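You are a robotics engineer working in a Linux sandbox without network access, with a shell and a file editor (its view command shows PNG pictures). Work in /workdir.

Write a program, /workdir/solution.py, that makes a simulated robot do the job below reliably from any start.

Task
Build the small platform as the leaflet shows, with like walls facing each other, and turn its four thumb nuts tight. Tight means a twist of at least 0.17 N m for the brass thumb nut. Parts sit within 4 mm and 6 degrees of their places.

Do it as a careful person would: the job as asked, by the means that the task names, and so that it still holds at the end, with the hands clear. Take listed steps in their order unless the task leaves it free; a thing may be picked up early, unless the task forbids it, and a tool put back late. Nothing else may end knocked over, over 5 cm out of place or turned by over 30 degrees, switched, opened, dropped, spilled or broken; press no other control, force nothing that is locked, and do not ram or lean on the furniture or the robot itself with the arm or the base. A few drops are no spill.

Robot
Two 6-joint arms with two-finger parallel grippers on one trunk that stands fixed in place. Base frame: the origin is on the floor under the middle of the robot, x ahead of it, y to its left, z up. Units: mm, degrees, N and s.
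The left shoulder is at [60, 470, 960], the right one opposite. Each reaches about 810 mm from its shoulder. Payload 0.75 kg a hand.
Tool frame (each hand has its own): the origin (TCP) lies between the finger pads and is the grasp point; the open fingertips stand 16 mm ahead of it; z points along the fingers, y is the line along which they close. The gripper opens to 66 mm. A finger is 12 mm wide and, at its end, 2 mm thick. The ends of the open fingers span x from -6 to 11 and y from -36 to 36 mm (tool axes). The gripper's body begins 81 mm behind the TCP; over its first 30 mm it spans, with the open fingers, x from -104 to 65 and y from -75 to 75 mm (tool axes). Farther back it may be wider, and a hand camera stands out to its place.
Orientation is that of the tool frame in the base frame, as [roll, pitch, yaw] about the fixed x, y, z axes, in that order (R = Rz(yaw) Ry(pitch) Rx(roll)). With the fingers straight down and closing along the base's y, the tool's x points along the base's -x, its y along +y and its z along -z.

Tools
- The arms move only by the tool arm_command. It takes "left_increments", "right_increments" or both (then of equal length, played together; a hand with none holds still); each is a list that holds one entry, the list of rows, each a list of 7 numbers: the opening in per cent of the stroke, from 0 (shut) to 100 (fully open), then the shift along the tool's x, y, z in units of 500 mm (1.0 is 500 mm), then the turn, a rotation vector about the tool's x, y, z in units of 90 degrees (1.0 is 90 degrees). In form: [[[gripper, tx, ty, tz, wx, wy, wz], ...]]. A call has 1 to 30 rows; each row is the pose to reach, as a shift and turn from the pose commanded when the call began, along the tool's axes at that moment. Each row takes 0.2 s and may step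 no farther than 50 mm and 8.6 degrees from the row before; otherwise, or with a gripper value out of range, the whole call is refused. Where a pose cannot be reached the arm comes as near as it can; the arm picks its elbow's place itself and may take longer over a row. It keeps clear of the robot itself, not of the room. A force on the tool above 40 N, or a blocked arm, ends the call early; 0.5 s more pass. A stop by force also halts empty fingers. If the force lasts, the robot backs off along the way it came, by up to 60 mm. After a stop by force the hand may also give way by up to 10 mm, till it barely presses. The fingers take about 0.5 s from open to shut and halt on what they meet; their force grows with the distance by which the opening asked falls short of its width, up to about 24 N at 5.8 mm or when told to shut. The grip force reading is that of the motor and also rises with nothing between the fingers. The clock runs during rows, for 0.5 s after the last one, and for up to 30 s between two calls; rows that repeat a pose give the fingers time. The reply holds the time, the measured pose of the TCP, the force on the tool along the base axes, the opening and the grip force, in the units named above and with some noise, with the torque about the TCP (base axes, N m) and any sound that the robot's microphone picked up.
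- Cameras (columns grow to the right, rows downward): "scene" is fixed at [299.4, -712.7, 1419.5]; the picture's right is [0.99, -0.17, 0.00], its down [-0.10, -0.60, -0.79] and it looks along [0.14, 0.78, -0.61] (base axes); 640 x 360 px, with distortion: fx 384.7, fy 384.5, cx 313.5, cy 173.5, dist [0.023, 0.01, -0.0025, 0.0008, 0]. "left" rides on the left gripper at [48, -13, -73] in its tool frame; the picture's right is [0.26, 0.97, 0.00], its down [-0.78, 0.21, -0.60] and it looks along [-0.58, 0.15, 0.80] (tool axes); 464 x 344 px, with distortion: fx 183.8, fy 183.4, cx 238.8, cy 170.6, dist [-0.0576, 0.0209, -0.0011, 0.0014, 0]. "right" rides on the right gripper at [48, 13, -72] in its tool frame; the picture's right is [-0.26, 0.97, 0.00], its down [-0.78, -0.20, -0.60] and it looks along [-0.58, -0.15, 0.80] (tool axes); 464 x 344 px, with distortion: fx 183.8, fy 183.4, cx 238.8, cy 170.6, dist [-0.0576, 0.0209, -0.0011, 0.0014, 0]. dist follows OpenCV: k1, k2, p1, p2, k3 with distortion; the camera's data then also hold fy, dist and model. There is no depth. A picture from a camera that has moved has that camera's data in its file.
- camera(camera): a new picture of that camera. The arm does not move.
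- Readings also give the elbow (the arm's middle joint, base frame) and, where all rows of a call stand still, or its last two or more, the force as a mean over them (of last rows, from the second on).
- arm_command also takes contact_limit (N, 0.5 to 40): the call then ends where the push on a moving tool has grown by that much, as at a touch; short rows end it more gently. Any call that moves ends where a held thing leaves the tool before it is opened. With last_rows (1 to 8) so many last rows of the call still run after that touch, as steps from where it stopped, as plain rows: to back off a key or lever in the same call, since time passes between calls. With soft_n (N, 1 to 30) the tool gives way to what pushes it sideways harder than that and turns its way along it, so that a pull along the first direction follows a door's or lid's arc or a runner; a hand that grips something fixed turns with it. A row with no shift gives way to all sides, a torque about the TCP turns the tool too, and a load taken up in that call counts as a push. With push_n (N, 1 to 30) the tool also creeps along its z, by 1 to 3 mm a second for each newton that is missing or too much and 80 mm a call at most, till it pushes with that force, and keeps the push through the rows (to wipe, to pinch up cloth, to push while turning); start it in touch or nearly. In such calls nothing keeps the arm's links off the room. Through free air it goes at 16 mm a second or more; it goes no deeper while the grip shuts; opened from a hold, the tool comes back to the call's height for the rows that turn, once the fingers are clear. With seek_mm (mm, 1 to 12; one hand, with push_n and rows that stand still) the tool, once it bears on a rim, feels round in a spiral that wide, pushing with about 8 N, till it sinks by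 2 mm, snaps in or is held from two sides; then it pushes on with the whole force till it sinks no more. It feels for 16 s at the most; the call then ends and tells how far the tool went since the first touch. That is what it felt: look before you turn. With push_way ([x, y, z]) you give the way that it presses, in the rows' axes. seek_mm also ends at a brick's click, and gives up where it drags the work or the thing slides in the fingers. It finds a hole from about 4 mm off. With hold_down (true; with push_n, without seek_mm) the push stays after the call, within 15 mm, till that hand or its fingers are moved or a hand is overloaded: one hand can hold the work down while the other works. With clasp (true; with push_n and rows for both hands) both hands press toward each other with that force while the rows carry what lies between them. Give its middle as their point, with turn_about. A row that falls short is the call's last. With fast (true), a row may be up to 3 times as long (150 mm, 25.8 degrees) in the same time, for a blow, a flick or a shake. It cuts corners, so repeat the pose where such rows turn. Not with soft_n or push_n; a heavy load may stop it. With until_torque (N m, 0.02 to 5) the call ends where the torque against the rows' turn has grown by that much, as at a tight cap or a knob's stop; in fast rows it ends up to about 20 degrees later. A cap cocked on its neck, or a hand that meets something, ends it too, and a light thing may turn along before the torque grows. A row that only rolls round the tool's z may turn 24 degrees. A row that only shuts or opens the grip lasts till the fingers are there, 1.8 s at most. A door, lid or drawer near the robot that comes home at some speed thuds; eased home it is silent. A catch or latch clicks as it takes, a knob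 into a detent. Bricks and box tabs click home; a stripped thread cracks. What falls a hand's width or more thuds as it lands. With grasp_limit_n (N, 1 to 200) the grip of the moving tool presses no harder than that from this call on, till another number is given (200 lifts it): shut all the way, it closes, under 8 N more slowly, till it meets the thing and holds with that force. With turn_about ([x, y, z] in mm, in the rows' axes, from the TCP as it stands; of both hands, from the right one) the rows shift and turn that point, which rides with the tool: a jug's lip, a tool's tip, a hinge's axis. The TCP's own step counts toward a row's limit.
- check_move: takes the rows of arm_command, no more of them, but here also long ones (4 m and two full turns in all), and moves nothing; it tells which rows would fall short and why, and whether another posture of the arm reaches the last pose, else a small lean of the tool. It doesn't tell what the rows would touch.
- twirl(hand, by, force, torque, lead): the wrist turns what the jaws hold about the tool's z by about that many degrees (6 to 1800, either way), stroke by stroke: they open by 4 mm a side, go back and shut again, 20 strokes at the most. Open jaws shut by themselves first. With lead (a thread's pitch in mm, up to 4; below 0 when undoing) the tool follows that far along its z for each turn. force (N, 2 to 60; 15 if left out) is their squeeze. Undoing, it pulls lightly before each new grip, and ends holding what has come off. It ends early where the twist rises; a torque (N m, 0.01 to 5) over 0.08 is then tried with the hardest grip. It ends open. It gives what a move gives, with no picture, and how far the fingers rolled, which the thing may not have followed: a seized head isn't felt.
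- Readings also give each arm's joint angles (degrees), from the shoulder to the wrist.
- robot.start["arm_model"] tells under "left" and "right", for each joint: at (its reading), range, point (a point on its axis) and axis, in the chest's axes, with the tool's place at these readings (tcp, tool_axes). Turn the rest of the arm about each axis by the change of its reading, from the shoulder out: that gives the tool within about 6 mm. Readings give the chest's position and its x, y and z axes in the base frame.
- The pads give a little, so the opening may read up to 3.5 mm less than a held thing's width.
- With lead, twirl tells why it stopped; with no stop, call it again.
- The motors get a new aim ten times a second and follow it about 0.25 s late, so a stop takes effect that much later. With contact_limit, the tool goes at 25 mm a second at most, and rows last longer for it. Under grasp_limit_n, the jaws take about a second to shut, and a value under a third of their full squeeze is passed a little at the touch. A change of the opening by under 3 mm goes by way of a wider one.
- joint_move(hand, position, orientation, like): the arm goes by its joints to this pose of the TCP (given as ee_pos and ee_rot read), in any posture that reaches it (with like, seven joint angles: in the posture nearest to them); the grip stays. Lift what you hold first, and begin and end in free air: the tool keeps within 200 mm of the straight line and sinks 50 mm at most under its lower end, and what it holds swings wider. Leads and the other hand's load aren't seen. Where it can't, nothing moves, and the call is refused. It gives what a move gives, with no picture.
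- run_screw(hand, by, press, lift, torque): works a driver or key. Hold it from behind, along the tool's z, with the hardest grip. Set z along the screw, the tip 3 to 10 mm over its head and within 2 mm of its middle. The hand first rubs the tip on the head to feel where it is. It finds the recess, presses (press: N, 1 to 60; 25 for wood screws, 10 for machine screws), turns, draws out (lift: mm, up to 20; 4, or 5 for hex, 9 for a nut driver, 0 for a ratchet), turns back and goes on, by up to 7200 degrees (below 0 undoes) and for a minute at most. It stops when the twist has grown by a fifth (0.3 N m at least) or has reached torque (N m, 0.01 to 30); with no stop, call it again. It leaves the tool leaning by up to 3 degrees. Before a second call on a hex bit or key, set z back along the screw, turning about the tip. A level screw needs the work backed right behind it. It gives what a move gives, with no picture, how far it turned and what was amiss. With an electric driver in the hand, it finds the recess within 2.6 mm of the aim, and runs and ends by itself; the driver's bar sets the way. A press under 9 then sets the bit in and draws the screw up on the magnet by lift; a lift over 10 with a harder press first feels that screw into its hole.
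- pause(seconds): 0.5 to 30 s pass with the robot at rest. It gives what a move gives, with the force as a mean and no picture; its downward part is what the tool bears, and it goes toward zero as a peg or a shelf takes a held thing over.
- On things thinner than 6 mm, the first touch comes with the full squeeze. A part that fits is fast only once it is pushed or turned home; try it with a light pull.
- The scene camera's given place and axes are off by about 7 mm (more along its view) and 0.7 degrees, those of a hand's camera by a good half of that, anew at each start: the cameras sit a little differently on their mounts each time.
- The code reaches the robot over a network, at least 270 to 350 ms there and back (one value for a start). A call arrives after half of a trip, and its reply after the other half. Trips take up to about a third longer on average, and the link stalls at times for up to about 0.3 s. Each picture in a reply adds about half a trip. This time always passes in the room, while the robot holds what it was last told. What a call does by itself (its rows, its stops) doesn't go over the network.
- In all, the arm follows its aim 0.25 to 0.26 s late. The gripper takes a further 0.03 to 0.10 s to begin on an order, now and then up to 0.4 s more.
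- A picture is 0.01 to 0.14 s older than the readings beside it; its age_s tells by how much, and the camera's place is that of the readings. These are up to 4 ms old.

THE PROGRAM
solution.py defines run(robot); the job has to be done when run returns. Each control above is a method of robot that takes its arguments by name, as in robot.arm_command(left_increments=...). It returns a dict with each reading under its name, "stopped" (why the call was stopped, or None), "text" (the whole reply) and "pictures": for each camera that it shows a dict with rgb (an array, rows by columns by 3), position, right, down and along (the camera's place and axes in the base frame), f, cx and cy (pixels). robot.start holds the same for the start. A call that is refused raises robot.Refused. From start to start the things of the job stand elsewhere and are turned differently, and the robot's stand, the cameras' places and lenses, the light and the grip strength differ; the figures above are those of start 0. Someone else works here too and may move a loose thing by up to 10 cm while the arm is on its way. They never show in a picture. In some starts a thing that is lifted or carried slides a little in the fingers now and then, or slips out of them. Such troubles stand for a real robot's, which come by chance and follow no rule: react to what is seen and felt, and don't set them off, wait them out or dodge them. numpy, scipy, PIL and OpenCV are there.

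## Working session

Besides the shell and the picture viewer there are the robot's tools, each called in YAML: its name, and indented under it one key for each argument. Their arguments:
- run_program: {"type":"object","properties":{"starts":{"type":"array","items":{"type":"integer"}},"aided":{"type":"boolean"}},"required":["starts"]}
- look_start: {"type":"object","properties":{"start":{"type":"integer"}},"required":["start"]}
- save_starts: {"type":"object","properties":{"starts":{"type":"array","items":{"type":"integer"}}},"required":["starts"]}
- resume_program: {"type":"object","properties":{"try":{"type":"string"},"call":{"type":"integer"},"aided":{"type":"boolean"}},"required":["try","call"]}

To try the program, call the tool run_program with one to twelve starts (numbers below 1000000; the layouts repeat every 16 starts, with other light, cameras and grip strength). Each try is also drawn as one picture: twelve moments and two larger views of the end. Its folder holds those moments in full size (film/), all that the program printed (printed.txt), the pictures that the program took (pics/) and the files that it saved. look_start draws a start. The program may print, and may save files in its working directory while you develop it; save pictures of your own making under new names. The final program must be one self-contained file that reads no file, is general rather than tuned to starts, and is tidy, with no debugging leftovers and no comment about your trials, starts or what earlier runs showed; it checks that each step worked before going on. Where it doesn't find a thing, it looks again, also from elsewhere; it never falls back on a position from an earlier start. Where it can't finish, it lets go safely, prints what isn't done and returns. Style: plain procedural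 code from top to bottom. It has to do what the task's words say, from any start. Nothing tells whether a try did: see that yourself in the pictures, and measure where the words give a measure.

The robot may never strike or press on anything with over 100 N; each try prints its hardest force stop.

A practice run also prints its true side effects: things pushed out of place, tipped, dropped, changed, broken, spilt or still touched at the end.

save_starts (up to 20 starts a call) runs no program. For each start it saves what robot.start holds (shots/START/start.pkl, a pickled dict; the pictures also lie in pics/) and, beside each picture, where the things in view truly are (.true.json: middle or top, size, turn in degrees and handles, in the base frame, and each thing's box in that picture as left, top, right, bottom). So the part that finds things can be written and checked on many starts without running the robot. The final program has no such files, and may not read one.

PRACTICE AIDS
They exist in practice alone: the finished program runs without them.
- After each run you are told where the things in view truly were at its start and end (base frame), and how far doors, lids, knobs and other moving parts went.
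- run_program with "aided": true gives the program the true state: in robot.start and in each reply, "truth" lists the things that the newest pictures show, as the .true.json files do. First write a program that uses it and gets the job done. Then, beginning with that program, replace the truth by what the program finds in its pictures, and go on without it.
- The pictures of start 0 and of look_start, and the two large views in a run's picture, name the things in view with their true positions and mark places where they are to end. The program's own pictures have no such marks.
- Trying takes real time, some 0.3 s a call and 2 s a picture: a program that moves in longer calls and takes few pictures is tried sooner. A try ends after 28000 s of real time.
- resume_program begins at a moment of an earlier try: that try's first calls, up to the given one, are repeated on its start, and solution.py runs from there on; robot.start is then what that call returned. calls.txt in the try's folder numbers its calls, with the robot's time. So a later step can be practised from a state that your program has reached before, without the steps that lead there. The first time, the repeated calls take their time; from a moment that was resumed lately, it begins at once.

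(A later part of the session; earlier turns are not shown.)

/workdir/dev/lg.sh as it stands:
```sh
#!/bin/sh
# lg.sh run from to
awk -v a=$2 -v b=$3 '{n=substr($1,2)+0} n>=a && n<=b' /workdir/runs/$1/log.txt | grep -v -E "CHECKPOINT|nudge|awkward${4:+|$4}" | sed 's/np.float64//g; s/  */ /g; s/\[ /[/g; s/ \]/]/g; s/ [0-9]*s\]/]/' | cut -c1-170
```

run_program:
  starts: [17,19,20,22,23,25,26,27]
  aided: true

```text
start 17: the program ran to its end; ended at 1973 s after 872 calls; force stops 0; side effects: none; picture: runs/047_start17/film.png
truly, at the start (base frame, mm): platform base middle [498.0, -3.0, 805.0], turned 142.0 degrees; slotted post middle [288.0, -148.0, 790.0], turned -106.0 degrees; slotted post middle [389.0, -251.0, 790.0], turned 4.0 degrees; slotted post middle [439.0, -168.0, 790.0], turned -29.0 degrees; slotted post middle [459.0, -223.0, 790.0], turned -137.0 degrees; white wall panel middle [500.0, 317.0, 795.0], turned -9.0 degrees; black wall panel middle [494.0, 277.0, 795.0], turned -9.0 degrees; black wall panel middle [481.0, 198.0, 795.0], turned -9.0 degrees; white wall panel middle [488.0, 238.0, 795.0], turned -9.0 degrees; top plate middle [467.0, -384.0, 759.0], turned -76.0 degrees; brass thumb nut middle [295.0, 294.0, 748.0], turned -32.0 degrees; brass thumb nut middle [302.0, 88.0, 748.0], turned 166.0 degrees; brass thumb nut middle [293.0, -310.0, 748.0], turned -9.0 degrees; brass thumb nut middle [556.0, -199.0, 748.0], turned -97.0 degrees; plate rest middle [467.0, -384.0, 748.0], turned -76.0 degrees; panel rack middle [491.0, 258.0, 755.0], turned -99.0 degrees
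truly, at the end (base frame, mm): platform base middle [336.0, 49.0, 805.0], turned 79.0 degrees; slotted post middle [390.0, -30.0, 800.0], turned 169.0 degrees; white wall panel middle [324.0, -18.0, 801.0], turned -11.0 degrees; white wall panel middle [349.0, 114.0, 801.0], turned -11.0 degrees; top plate middle [337.0, 49.0, 853.0], turned -11.0 degrees; brass thumb nut middle [390.0, -30.0, 870.0], turned -52.0 degrees; plate rest middle [467.0, -384.0, 748.0], turned -76.0 degrees; panel rack middle [491.0, 258.0, 755.0], turned -99.0 degrees
Setback: the left arm was stopped: stopped in row 10 (left hand): the held thing left the tool; the commanded pose is now the measured one.
Setback: practice drop.
Setback: practice drop.
Setback: practice drop.
all set

start 19: the program ran to its end; ended at 2026 s after 898 calls; force stops 0; side effects: none; picture: runs/047_start19/film.png
truly, at the start (base frame, mm): platform base middle [468.0, 16.0, 805.0], turned -94.0 degrees; slotted post middle [531.0, -173.0, 790.0], turned 3.0 degrees; slotted post middle [487.0, -118.0, 790.0], turned 44.0 degrees; slotted post middle [350.0, -306.0, 790.0], turned -78.0 degrees; slotted post middle [283.0, -86.0, 790.0], turned -30.0 degrees; white wall panel middle [408.0, 288.0, 795.0], turned -1.0 degrees; black wall panel middle [407.0, 248.0, 795.0], turned -1.0 degrees; black wall panel middle [406.0, 168.0, 795.0], turned -1.0 degrees; white wall panel middle [407.0, 208.0, 795.0], turned -1.0 degrees; top plate middle [570.0, -403.0, 759.0], turned -102.0 degrees; brass thumb nut middle [318.0, 55.0, 748.0], turned 40.0 degrees; brass thumb nut middle [526.0, 153.0, 748.0], turned -131.0 degrees; brass thumb nut middle [640.0, -161.0, 748.0],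 turned 88.0 degrees; brass thumb nut middle [591.0, -193.0, 748.0], turned 31.0 degrees; plate rest middle [570.0, -403.0, 748.0], turned -102.0 degrees; panel rack middle [407.0, 228.0, 755.0], turned -91.0 degrees
truly, at the end (base frame, mm): platform base middle [347.0, 23.0, 805.0], turned -29.0 degrees; slotted post middle [373.0, -69.0, 800.0], turned -27.0 degrees; slotted post middle [439.0, 49.0, 800.0], turned 62.0 degrees; white wall panel middle [379.0, 81.0, 801.0], turned -29.0 degrees; top plate middle [347.0, 21.0, 853.0], turned -29.0 degrees; brass thumb nut middle [438.0, 49.0, 870.0], turned -138.0 degrees; panel rack middle [407.0, 228.0, 755.0], turned -91.0 degrees; plate rest middle [570.0, -403.0, 748.0], turned -102.0 degrees
Setback: something is in the left hand's way.
Setback: practice drop.
Setback: practice drop.
Setback: practice drop.
all set

start 20: the program ran to its end; ended at 2546 s after 1134 calls; force stops 0; side effects: none; picture: runs/047_start20/film.png
truly, at the start (base frame, mm): platform base middle [553.0, 23.0, 805.0], turned 24.0 degrees; slotted post middle [461.0, -166.0, 790.0], turned 40.0 degrees; slotted post middle [636.0, -173.0, 790.0], turned 15.0 degrees; slotted post middle [392.0, -8.0, 790.0], turned -132.0 degrees; slotted post middle [767.0, -235.0, 790.0], turned -83.0 degrees; white wall panel middle [555.0, 324.0, 795.0], turned -14.0 degrees; black wall panel middle [545.0, 285.0, 795.0], turned -14.0 degrees; black wall panel middle [526.0, 207.0, 795.0], turned -14.0 degrees; white wall panel middle [536.0, 246.0, 795.0], turned -14.0 degrees; top plate middle [405.0, -382.0, 759.0], turned -62.0 degrees; brass thumb nut middle [419.0, 222.0, 748.0], turned -162.0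 degrees; brass thumb nut middle [354.0, 226.0, 748.0], turned 55.0 degrees; brass thumb nut middle [331.0, 125.0, 748.0], turned -174.0 degrees; brass thumb nut middle [367.0, 68.0, 748.0], turned 73.0 degrees; plate rest middle [405.0, -382.0, 748.0], turned -62.0 degrees; panel rack middle [541.0, 266.0, 755.0], turned -104.0 degrees
truly, at the end (base frame, mm): platform base middle [381.0, 18.0, 805.0], turned 88.0 degrees; slotted post middle [311.0, -47.0, 800.0], turned 86.0 degrees; slotted post middle [452.0, 82.0, 800.0], turned 88.0 degrees; slotted post middle [446.0, -52.0, 800.0], turned -93.0 degrees; slotted post middle [317.0, 87.0, 800.0], turned -93.0 degrees; white wall panel middle [378.0, -51.0, 801.0], turned -2.0 degrees; black wall panel middle [315.0, 19.0, 801.0], turned -92.0 degrees; black wall panel middle [450.0, 14.0, 801.0], turned -92.0 degrees; white wall panel middle [384.0, 84.0, 801.0], turned -2.0 degrees; top plate middle [382.0, 17.0, 853.0], turned -3.0 degrees; brass thumb nut middle [446.0, -53.0, 870.0], turned 12.0 degrees; brass thumb nut middle [452.0, 83.0, 864.0], turned -15.0 degrees; brass thumb nut middle [317.0, 88.0, 870.0], turned 161.0 degrees; brass thumb nut middle [311.0, -47.0, 870.0], turned 26.0 degrees; plate rest middle [405.0, -382.0, 748.0], turned -62.0 degrees; panel rack middle [541.0, 266.0, 755.0], turned -104.0 degrees
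Setback: the right arm was stopped: stopped in row 1 (right hand): the held thing left the tool; the commanded pose is now the measured one.
Setback: the left arm was stopped: stopped in row 7 (left hand): the held thing left the tool; the commanded pose is now the measured one.
Setback: the left arm was stopped: stopped in row 7 (left hand): the held thing left the tool; the commanded pose is now the measured one.
Setback: practice drop.
Setback: practice drop.
all set

start 22: the program ran to its end; ended at 1734 s after 792 calls; force stops 0; side effects: none; picture: runs/047_start22/film.png
truly, at the start (base frame, mm): platform base middle [496.0, 74.0, 805.0], turned -93.0 degrees; slotted post middle [583.0, -118.0, 790.0], turned -43.0 degrees; slotted post middle [463.0, -148.0, 790.0], turned -101.0 degrees; slotted post middle [457.0, 272.0, 790.0], turned 50.0 degrees; slotted post middle [318.0, -38.0, 790.0], turned -111.0 degrees; white wall panel middle [587.0, 365.0, 795.0], turned -4.0 degrees; black wall panel middle [584.0, 326.0, 795.0], turned -4.0 degrees; black wall panel middle [579.0, 246.0, 795.0], turned -4.0 degrees; white wall panel middle [582.0, 286.0, 795.0], turned -4.0 degrees; top plate middle [468.0, -317.0, 759.0], turned -66.0 degrees; brass thumb nut middle [471.0, 375.0, 748.0], turned -131.0 degrees; brass thumb nut middle [401.0, 473.0, 748.0], turned -140.0 degrees; brass thumb nut middle [315.0, 18.0, 748.0], turned -22.0 degrees; brass thumb nut middle [638.0, -31.0, 748.0], turned -75.0 degrees
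truly, at the end (base frame, mm): platform base middle [386.0, -137.0, 805.0], turned -64.0 degrees; slotted post middle [296.0, -105.0, 800.0], turned 26.0 degrees; slotted post middle [354.0, -227.0, 800.0], turned -64.0 degrees; slotted post middle [418.0, -46.0, 800.0], turned 116.0 degrees; slotted post middle [476.0, -168.0, 800.0], turned -64.0 degrees; white wall panel middle [416.0, -196.0, 801.0], turned 26.0 degrees; black wall panel middle [325.0, -164.0, 801.0], turned -65.0 degrees; black wall panel middle [447.0, -106.0, 801.0], turned -64.0 degrees; white wall panel middle [358.0, -74.0, 801.0], turned 26.0 degrees; top plate middle [386.0, -137.0, 853.0], turned 26.0 degrees; brass thumb nut middle [296.0, -105.0, 870.0], turned 164.0 degrees; brass thumb nut middle [418.0, -47.0, 870.0], turned -159.0 degrees; brass thumb nut middle [354.0, -227.0, 870.0], turned -68.0 degrees; brass thumb nut middle [476.0, -168.0, 870.0], turned 111.0 degrees; plate rest middle [468.0, -317.0, 748.0], turned -66.0 degrees; panel rack middle [583.0, 306.0, 755.0], turned -94.0 degrees
Setback: practice drop.
Setback: the left arm was stopped: stopped in row 13 (left hand): the held thing left the tool; the commanded pose is now the measured one.
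all set

start 23: the program ran to its end; ended at 1934 s after 833 calls; force stops 0; side effects: none; picture: runs/047_start23/film.png
truly, at the start (base frame, mm): platform base middle [503.0, 149.0, 805.0], turned 8.0 degrees; slotted post middle [347.0, -40.0, 790.0], turned -85.0 degrees; slotted post middle [302.0, 121.0, 790.0], turned -119.0 degrees; slotted post middle [595.0, 16.0, 790.0], turned -21.0 degrees; slotted post middle [354.0, 232.0, 790.0], turned 131.0 degrees; white wall panel middle [525.0, 441.0, 795.0], turned -12.0 degrees; black wall panel middle [516.0, 402.0, 795.0], turned -12.0 degrees; black wall panel middle [499.0, 324.0, 795.0], turned -12.0 degrees; white wall panel middle [508.0, 363.0, 795.0], turned -12.0 degrees; top plate middle [401.0, -218.0, 759.0], turned -80.0 degrees; brass thumb nut middle [409.0, 314.0, 748.0], turned 96.0 degrees; brass thumb nut middle [321.0, 71.0, 748.0], turned -24.0 degrees; brass thumb nut middle [232.0, -92.0, 748.0], turned 99.0 degrees; brass thumb nut middle [280.0, -43.0, 748.0], turned 31.0 degrees; panel rack middle [512.0, 382.0, 755.0], turned -102.0 degrees; leaflet middle [743.0, 129.0, 873.0], turned -87.0 degrees
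truly, at the end (base frame, mm): platform base middle [320.0, 117.0, 805.0], turned -16.0 degrees; slotted post middle [237.0, 70.0, 800.0], turned -106.0 degrees; slotted post middle [274.0, 200.0, 800.0], turned -105.0 degrees; slotted post middle [367.0, 34.0, 800.0], turned -15.0 degrees; slotted post middle [404.0, 163.0, 800.0], turned 164.0 degrees; white wall panel middle [339.0, 181.0, 801.0], turned -16.0 degrees; black wall panel middle [386.0, 98.0, 801.0], turned -106.0 degrees; black wall panel middle [255.0, 134.0, 801.0], turned -106.0 degrees; white wall panel middle [302.0, 51.0, 801.0], turned -16.0 degrees; top plate middle [321.0, 118.0, 853.0], turned -16.0 degrees; brass thumb nut middle [403.0, 164.0, 870.0], turned -179.0 degrees; brass thumb nut middle [367.0, 34.0, 870.0], turned -7.0 degrees; brass thumb nut middle [237.0, 71.0, 870.0], turned 24.0 degrees; brass thumb nut middle [273.0, 200.0, 870.0], turned 123.0 degrees; panel rack middle [512.0, 382.0, 755.0], turned -102.0 degrees; plate rest middle [401.0, -218.0, 748.0], turned -80.0 degrees
Setback: practice drop.
Setback: practice drop.
all set

start 25: the program ran to its end; ended at 1564 s after 727 calls; force stops 0; side effects: none; picture: runs/047_start25/film.png
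truly, at the start (base frame, mm): platform base middle [386.0, 65.0, 805.0], turned 106.0 degrees; slotted post middle [557.0, -198.0, 790.0], turned 131.0 degrees; slotted post middle [519.0, -91.0, 790.0], turned -142.0 degrees; slotted post middle [434.0, -76.0, 790.0], turned 82.0 degrees; slotted post middle [405.0, -122.0, 790.0], turned 176.0 degrees; white wall panel middle [414.0, 397.0, 795.0], turned -18.0 degrees; black wall panel middle [402.0, 358.0, 795.0], turned -18.0 degrees; black wall panel middle [377.0, 282.0, 795.0], turned -18.0 degrees; white wall panel middle [390.0, 320.0, 795.0], turned -18.0 degrees; top plate middle [345.0, -339.0, 759.0], turned -81.0 degrees; brass thumb nut middle [271.0, 208.0, 748.0], turned -91.0 degrees; brass thumb nut middle [526.0, 212.0, 748.0], turned 154.0 degrees; brass thumb nut middle [480.0, -177.0, 748.0], turned 92.0 degrees; brass thumb nut middle [327.0, -146.0, 748.0], turned -57.0 degrees; panel rack middle [396.0, 339.0, 755.0], turned -108.0 degrees
truly, at the end (base frame, mm): platform base middle [294.0, 28.0, 805.0], turned 166.0 degrees; slotted post middle [245.0, 110.0, 800.0], turned 166.0 degrees; slotted post middle [376.0, 77.0, 800.0], turned -104.0 degrees; slotted post middle [343.0, -54.0, 800.0], turned 77.0 degrees; slotted post middle [212.0, -21.0, 800.0], turned 165.0 degrees; white wall panel middle [311.0, 93.0, 801.0], turned -14.0 degrees; black wall panel middle [229.0, 43.0, 801.0], turned -104.0 degrees; black wall panel middle [360.0, 11.0, 801.0], turned -104.0 degrees; white wall panel middle [277.0, -38.0, 801.0], turned -14.0 degrees; top plate middle [295.0, 29.0, 853.0], turned -14.0 degrees; brass thumb nut middle [376.0, 78.0, 870.0], turned -135.0 degrees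; brass thumb nut middle [343.0, -53.0, 870.0], turned 177.0 degrees; brass thumb nut middle [245.0, 110.0, 870.0], turned 56.0 degrees; brass thumb nut middle [212.0, -21.0, 870.0], turned -28.0 degrees; plate rest middle [345.0, -339.0, 748.0], turned -81.0 degrees; panel rack middle [396.0, 339.0, 755.0], turned -108.0 degrees
Setback: the right arm was stopped: stopped in row 9 (right hand): the held thing left the tool; the commanded pose is now the measured one.
Setback: practice drop.
Setback: practice drop.
all set

start 26: the program ran to its end; ended at 1837 s after 826 calls; force stops 0; side effects: none; picture: runs/047_start26/film.png
truly, at the start (base frame, mm): platform base middle [471.0, 108.0, 805.0], turned -89.0 degrees; slotted post middle [313.0, -75.0, 790.0], turned 133.0 degrees; slotted post middle [451.0, -62.0, 790.0], turned 59.0 degrees; slotted post middle [629.0, 73.0, 790.0], turned 163.0 degrees; slotted post middle [400.0, -112.0, 790.0], turned -129.0 degrees; white wall panel middle [411.0, 441.0, 795.0], turned 2.0 degrees; black wall panel middle [412.0, 401.0, 795.0], turned 2.0 degrees; black wall panel middle [415.0, 321.0, 795.0], turned 2.0 degrees; white wall panel middle [414.0, 361.0, 795.0], turned 2.0 degrees; top plate middle [536.0, -292.0, 759.0], turned -95.0 degrees; brass thumb nut middle [309.0, 187.0, 748.0], turned 164.0 degrees; brass thumb nut middle [578.0, 281.0, 748.0], turned 46.0 degrees; brass thumb nut middle [559.0, -25.0, 748.0], turned -108.0 degrees; brass thumb nut middle [333.0, -184.0, 748.0], turned 119.0 degrees; panel rack middle [413.0, 381.0, 755.0], turned -88.0 degrees
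truly, at the end (base frame, mm): platform base middle [342.0, 43.0, 805.0], turned -11.0 degrees; slotted post middle [263.0, -10.0, 800.0], turned 169.0 degrees; slotted post middle [421.0, 96.0, 800.0], turned -100.0 degrees; slotted post middle [289.0, 122.0, 800.0], turned -102.0 degrees; white wall panel middle [355.0, 108.0, 801.0], turned -11.0 degrees; black wall panel middle [276.0, 56.0, 801.0], turned -101.0 degrees; black wall panel middle [408.0, 29.0, 801.0], turned -101.0 degrees; white wall panel middle [329.0, -24.0, 801.0], turned -11.0 degrees; top plate middle [342.0, 42.0, 853.0], turned -11.0 degrees; brass thumb nut middle [421.0, 96.0, 870.0], turned -30.0 degrees; brass thumb nut middle [289.0, 122.0, 870.0], turned 65.0 degrees; brass thumb nut middle [395.0, -37.0, 870.0], turned -130.0 degrees; brass thumb nut middle [262.0, -10.0, 870.0], turned 158.0 degrees; panel rack middle [413.0, 382.0, 755.0], turned -89.0 degrees; plate rest middle [536.0, -292.0, 748.0], turned -95.0 degrees
Setback: the nut is not in the fingers.
Setback: practice drop.
Setback: practice drop.
Setback: practice drop.
all set

start 27: the program ran to its end; ended at 1588 s after 701 calls; force stops 0; side effects: none; picture: runs/047_start27/film.png
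truly, at the start (base frame, mm): platform base middle [365.0, 150.0, 805.0], turned -3.0 degrees; slotted post middle [426.0, -137.0, 790.0], turned 134.0 degrees; slotted post middle [511.0, 40.0, 790.0], turned -24.0 degrees; slotted post middle [613.0, 124.0, 790.0], turned -83.0 degrees; slotted post middle [390.0, -74.0, 790.0], turned 32.0 degrees; white wall panel middle [516.0, 407.0, 795.0], turned -3.0 degrees; black wall panel middle [514.0, 367.0, 795.0], turned -3.0 degrees; black wall panel middle [509.0, 287.0, 795.0], turned -3.0 degrees; white wall panel middle [512.0, 327.0, 795.0], turned -3.0 degrees; top plate middle [401.0, -318.0, 759.0], turned -109.0 degrees; brass thumb nut middle [288.0, 469.0, 748.0], turned 168.0 degrees; brass thumb nut middle [512.0, 520.0, 748.0], turned 52.0 degrees; brass thumb nut middle [317.0, 4.0, 748.0], turned -10.0 degrees; brass thumb nut middle [368.0, 7.0, 748.0], turned -113.0 degrees; panel rack middle [513.0, 347.0, 755.0], turned -93.0 degrees; plate rest middle [401.0, -318.0, 748.0], turned -109.0 degrees
truly, at the end (base frame, mm): platform base middle [364.0, 150.0, 805.0], turned -3.0 degrees; slotted post middle [294.0, 86.0, 800.0], turned 179.0 degrees; slotted post middle [435.0, 215.0, 800.0], turned -3.0 degrees; slotted post middle [429.0, 80.0, 800.0], turned 179.0 degrees; slotted post middle [300.0, 221.0, 800.0], turned -2.0 degrees; white wall panel middle [367.0, 218.0, 801.0], turned -2.0 degrees; black wall panel middle [297.0, 153.0, 801.0], turned -93.0 degrees; white wall panel middle [361.0, 83.0, 801.0], turned -2.0 degrees; top plate middle [365.0, 151.0, 853.0], turned 178.0 degrees; brass thumb nut middle [294.0, 86.0, 870.0], turned 69.0 degrees; brass thumb nut middle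 [300.0, 220.0, 870.0], turned -48.0 degrees; brass thumb nut middle [429.0, 80.0, 870.0], turned 68.0 degrees; brass thumb nut middle [435.0, 215.0, 870.0], turned -9.0 degrees; plate rest middle [401.0, -318.0, 748.0], turned -109.0 degrees; panel rack middle [513.0, 347.0, 755.0], turned -93.0 degrees
Setback: a panel does not sit in its place.
Setback: practice drop.
Setback: practice drop.
all set
```

```bash
cd /workdir; cp -r src src_047; for s in 17 19 20 22; do echo == $s; grep -E "DROP|TROUBLE|pull plan|fetch|plan plate" runs/047_start$s/log.txt | grep -v -E "practice drop|in seat" | sed 's/np.float64//g; s/  */ /g' | cut -c1-130; done; n=$(grep -m1 "TROUBLE a panel" runs/047_start27/log.txt | sed 's/\[\([0-9]*\).*/\1/'); dev/lg.sh 047_start27 $((n-14)) $((n+45)) "hint|leaning" ; n=$(grep -m1 "TROUBLE a panel" runs/046_start19/log.txt | sed 's/\[\([0-9]*\).*/\1/'); dev/lg.sh 046_start19 $((n-14)) $((n+45)) "hint|leaning|again"
```

```text
== 17
[59 113s] pull plan 12.5 [[489.0, 84.0], [282.0, 72.0], [266.0, 127.0]] [341.8 68.6 740. ] rv[ 0. 0. 97.6]
[70 164s] TROUBLE the left arm was stopped: stopped in row 10 (left hand): the held thing left the tool; the commanded pose is now
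[134 327s] pull plan 12.7 [[406.0, -23.0], [290.0, 35.0], [266.0, 132.0]] [339.5 70.1 740. ] rv[0. 0. 4.9]
[172 417s] pull plan 3.6 [[392.0, -17.0], [393.0, -25.0], [406.0, -42.0]] [346.1 32.8 740. ] rv[ 0. 0. -6.4]
[239 580s] ===== DROP near post [49. -1. 0.]
[467 1139s] pull plan 2.3 [[392.0, -24.0], [401.0, -42.0], [406.0, -46.0]] [349. 30.2 740. ] rv[ 0. 0. -8.3]
[594 1420s] plan plate [(1.2)]
[737 1711s] ===== DROP near nut [-13. -46. 0.]
[792 1816s] ===== DROP near nut [ 21. -40. 0.]
== 19
[59 114s] pull plan 14.1 [[536.0, 79.0], [345.0, 109.0], [314.0, 122.0]] [355.2 36. 740. ] rv[ 0. 0. 70.5]
[90 204s] TROUBLE something is in the left hand's way
[153 367s] pull plan 12.5 [[536.0, 79.0], [309.0, 114.0], [304.0, 112.0]] [352.5 29.6 740. ] rv[ 0. 0. 75.2]
[266 637s] ===== DROP near post [22. 34. 0.]
[322 776s] fetch post left [290.1 182.2 763.3] rv[ 31.6 167.2 -2.8] [390.2 400.8 763.3] rv[ 18. 169.1 -1.6]
[595 1416s] plan plate [(0.5)]
[760 1754s] ===== DROP near nut [ 31. -41. 0.]
[816 1862s] ===== DROP near nut [ 48. -12. 0.]
== 20
[59 111s] pull plan 22.8 [[461.0, 56.0], [290.0, 96.0], [292.0, -40.0]] [372.4 11.6 740. ] rv[ 0. 0. 77.7]
[73 171s] TROUBLE the right arm was stopped: stopped in row 1 (right hand): the held thing left the tool; the commanded pose is no
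[130 312s] pull plan 22.4 [[584.0, 111.0], [436.0, 61.0], [293.0, 105.0]] [373. 53.3 740. ] rv[ 0. 0. 102.3]
[164 398s] TROUBLE the left arm was stopped: stopped in row 7 (left hand): the held thing left the tool; the commanded pose is now
[237 584s] pull plan 20.5 [[460.0, 56.0], [294.0, 79.0], [292.0, -48.0]] [372.3 3.5 740. ] rv[ 0. 0. 77.8]
[269 659s] TROUBLE the left arm was stopped: stopped in row 7 (left hand): the held thing left the tool; the commanded pose is now
[347 861s] pull plan 19.3 [[460.0, 56.0], [309.0, 81.0], [294.0, -61.0]] [371.6 -5.4 740. ] rv[ 0. 0. 80.6]
[382 950s] pull plan 7.3 [[428.0, -93.0], [436.0, -82.0], [431.0, -64.0]] [374.7 13.6 740. ] rv[ 0. 0. 81.1]
[469 1145s] pull plan 5.9 [[334.0, 79.0], [320.0, 86.0], [307.0, 88.0]] [369.7 15.7 740. ] rv[ 0. 0. 86.2]
[737 1717s] plan plate [(1.0)]
[852 1950s] ===== DROP near nut [29. 31. 0.]
[924 2102s] ===== DROP near nut [31. 38. 0.]
[1027 2316s] fetch nut left [493. 166.8 761.2] rv[139.7 97.7 -18.4] [389. 240.7 761.2] rv[ 49.5 158. -6.5]
== 22
[59 111s] pull plan 10.5 [[420.0, 10.0], [369.0, 26.0], [300.0, -43.0]] [377.7 12.8 740. ] rv[ 0. 0. 80.4]
[471 1054s] plan plate [(2.0)]
[611 1351s] ===== DROP near nut [40. 2. 0.]
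[655 1437s] pull plan 5.4 [[313.0, -36.0], [384.0, -163.0], [394.0, -211.0]] [ 397.5 -115.8 740. ] rv[ 0. 0. 132.6]
[672 1480s] pull plan 1.1 [[475.0, -94.0], [475.0, -148.0], [474.0, -183.0]] [ 390.3 -136.5 740. ] rv[ 0. 0. 105.9]
[704 1550s] TROUBLE the left arm was stopped: stopped in row 13 (left hand): the held thing left the tool; the commanded pose is n
[321] grip 0.75 0.75 0.75 [-0.1 -0.2 0.2] rv[-0.2 0. 0.2] gap 4.0 T(3.0 -2.5 -0.7 y-93 t0)
[321] second -14.1 [0.4 0. 1.2]
[322] down 52 [-0.17 0.34 51.98] [0.7 0. 1.1]
[323] down 22 [0.2 0.32 22.28] [1.2 -0.3 2.2]
[324] down 6 [0.63 0.46 7.04] [0.6 -1.1 0.8]
[325] down -3 [1.54 -1.15 -0.53] [0.9 0.3 6.8]
[334] locate left 3 0.66 [368.3 147.3 740.] rv[0. 0. -3.] moved [0.7 -0.9 0.] rv[0. 0. 0.2] T(3.3 -2.7 0.0 y-3 t0)
[334] inspect panel 0.49 [0.22 -1.34 -0.26] T(4.1 -3.5 0.2 y-93 t0)
[334] TROUBLE a panel does not sit in its place
[344] locate left 3 0.67 [368.3 147.1 740.] rv[0. 0. -3.] moved [0.1 -0.2 0.] rv[0. 0. -0.] T(3.3 -2.9 0.0 y-3 t0)
[528] grip 0.69 0.69 0.69 [-0.6 -0.1 -0.2] rv[-0.1 0.3 0.] gap 4.2 T(-5.3 2.3 -1.0 y-92 t1)
[528] second -13.1 [0.7 -1.3 1.1]
[529] down 53 [0.72 -0.26 52.45] [-0.8 0.8 0.5]
[530] down 23 [0.52 -0.03 23.64] [0. -1.1 0.9]
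[531] down 6 [0.21 0.19 6.14] [-0.3 -0.3 1.6]
[532] down -3 [0.17 -1.6 -1.02] [0.5 -1.1 4.9]
[541] locate left 3 0.68 [328. 25.9 740.] rv[-0. -0. -91.5] moved [0. 0. 0.] rv[0. 0. -0.1] T(-5.0 1.9 0.0 y179 t0)
[541] inspect panel 0.49 [-0.1 0. -0.41] T(-4.6 3.7 0.1 y-92 t0)
[541] TROUBLE a panel does not sit in its place
[551] locate left 3 0.71 [328.2 25.8 740.] rv[-0. -0. -91.6] moved [0.1 0.2 0.] rv[0. 0. -0.1] T(-4.8 1.8 0.0 y179 t0)
```

```bash
cd /workdir; for k in post panel plate nut; do echo $k; cat runs/0{29,32,33,34,35,36,38,46,47}_start*/log.txt 2>/dev/null | grep "\] inspect $k" | awk '{print $5}' | sort -n | awk '{a[NR]=$1} END{printf "n=%d low: ",NR; for(i=1;i<=16;i++) printf "%s ",a[i]; print " p10",a[int(NR*.1)]," med",a[int(NR/2)]}'; done; grep "inspect panel" runs/047_start27/log.txt runs/046_start19/log.txt | cut -c1-150;  cat runs/0{29,32,33,34,35,36,38,46,47}_start*/log.txt | grep "\] inspect panel" | awk '$5<0.54' | cut -c1-140; cat runs/0{29,32,33,34,35,36,38,46,47}_start*/log.txt 2>/dev/null | grep "\] locate" | awk '{print $6}' | sort -n | awk '{a[NR]=$1} END{printf "n=%d low: ",NR; for(i=1;i<=50;i++) printf "%s ",a[i]; print " p10",a[int(NR*.1)]," med",a[int(NR/2)]}'
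```

```text
post
n=287 low: 0.23 0.24 0.25 0.26 0.26 0.27 0.27 0.28 0.28 0.28 0.28 0.29 0.29 0.3 0.3 0.3  p10 0.33  med 0.79
panel
n=206 low: 0.29 0.43 0.49 0.49 0.49 0.49 0.51 0.52 0.52 0.54 0.54 0.54 0.55 0.55 0.57 0.57  p10 0.6  med 0.74
plate
n=62 low: 0.36 0.36 0.37 0.37 0.37 0.38 0.38 0.39 0.39 0.4 0.41 0.41 0.42 0.85 0.86 0.86  p10 0.38  med 0.9
nut
n=236 low: 0.27 0.28 0.28 0.28 0.29 0.3 0.3 0.3 0.31 0.31 0.31 0.31 0.32 0.32 0.32 0.32  p10 0.36  med 0.9
runs/047_start27/log.txt:[265 637s] inspect panel 0.67 [-1.41  0.04  0.67] T(2.0 -2.7 1.2 y-3 t0)
runs/047_start27/log.txt:[300 718s] inspect panel 0.79 [-0.04 -0.8  -1.24] T(3.8 -3.0 -0.7 y-3 t0)
runs/047_start27/log.txt:[334 796s] inspect panel 0.49 [ 0.22 -1.34 -0.26] T(4.1 -3.5 0.2 y-93 t0)
runs/047_start27/log.txt:[382 886s] inspect panel 0.54 [ 0.25 -0.01 -0.29] T(4.2 -2.3 0.2 y-93 t0)
runs/047_start27/log.txt:[418 1000s] inspect panel 0.63 [-0.3   0.64  1.04] T(3.3 -1.7 1.5 y-93 t0)
runs/046_start19/log.txt:[467 1110s] inspect panel 0.73 [-0.02 -0.75  0.07] T(-5.0 1.8 0.6 y-2 t0)
runs/046_start19/log.txt:[506 1196s] inspect panel 0.84 [-0.02 -0.68 -1.24] T(-4.4 1.7 -0.7 y-2 t0)
runs/046_start19/log.txt:[541 1276s] inspect panel 0.49 [-0.1   0.   -0.41] T(-4.6 3.7 0.1 y-92 t0)
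runs/046_start19/log.txt:[589 1370s] inspect panel 0.63 [-0.97  1.09  0.81] T(-5.3 4.8 1.3 y-92 t0)
runs/046_start19/log.txt:[623 1474s] inspect panel 0.63 [-0.6   1.04  1.  ] T(-5.8 3.6 1.5 y-91 t0)
[305 685s] inspect panel 0.29 [-1.19  0.11 19.44] T(-98.1 -104.8 25.9 y-20 t0)
[387 865s] inspect panel 0.51 [-0.39  1.07  0.94] T(-2.3 2.1 1.4 y-94 t0)
[436 947s] inspect panel 0.43 [-0.63 -2.71 17.83] T(66.9 63.2 18.3 y-3 t0)
[486 1077s] inspect panel 0.52 [-0.43  0.66  1.61] T(-5.1 0.6 2.1 y-95 t0)
[709 1705s] inspect panel 0.49 [0.58 1.2  0.89] T(0.6 3.1 1.4 y-99 t0)
[541 1276s] inspect panel 0.49 [-0.1   0.   -0.41] T(-4.6 3.7 0.1 y-92 t0)
[620 1639s] inspect panel 0.49 [-1.07  1.17  1.62] T(1.8 -0.0 2.1 y-93 t0)
[668 1730s] inspect panel 0.52 [-0.74  0.03  0.78] T(2.0 -1.1 1.3 y-93 t0)
[334 796s] inspect panel 0.49 [ 0.22 -1.34 -0.26] T(4.1 -3.5 0.2 y-93 t0)
n=1166 low: 0.27 0.28 0.28 0.29 0.31 0.34 0.34 0.41 0.48 0.53 0.64 0.64 0.65 0.65 0.66 0.66 0.66 0.66 0.66 0.67 0.67 0.67 0.67 0.67 0.68 0.68 0.68 0.68 0.68 0.68 0.68 0.68 0.68 0.68 0.69 0.69 0.69 0.69 0.7 0.7 0.7 0.7 0.7 0.7 0.7 0.7 0.7 0.7 0.71 0.71  p10 0.74  med 0.82
```

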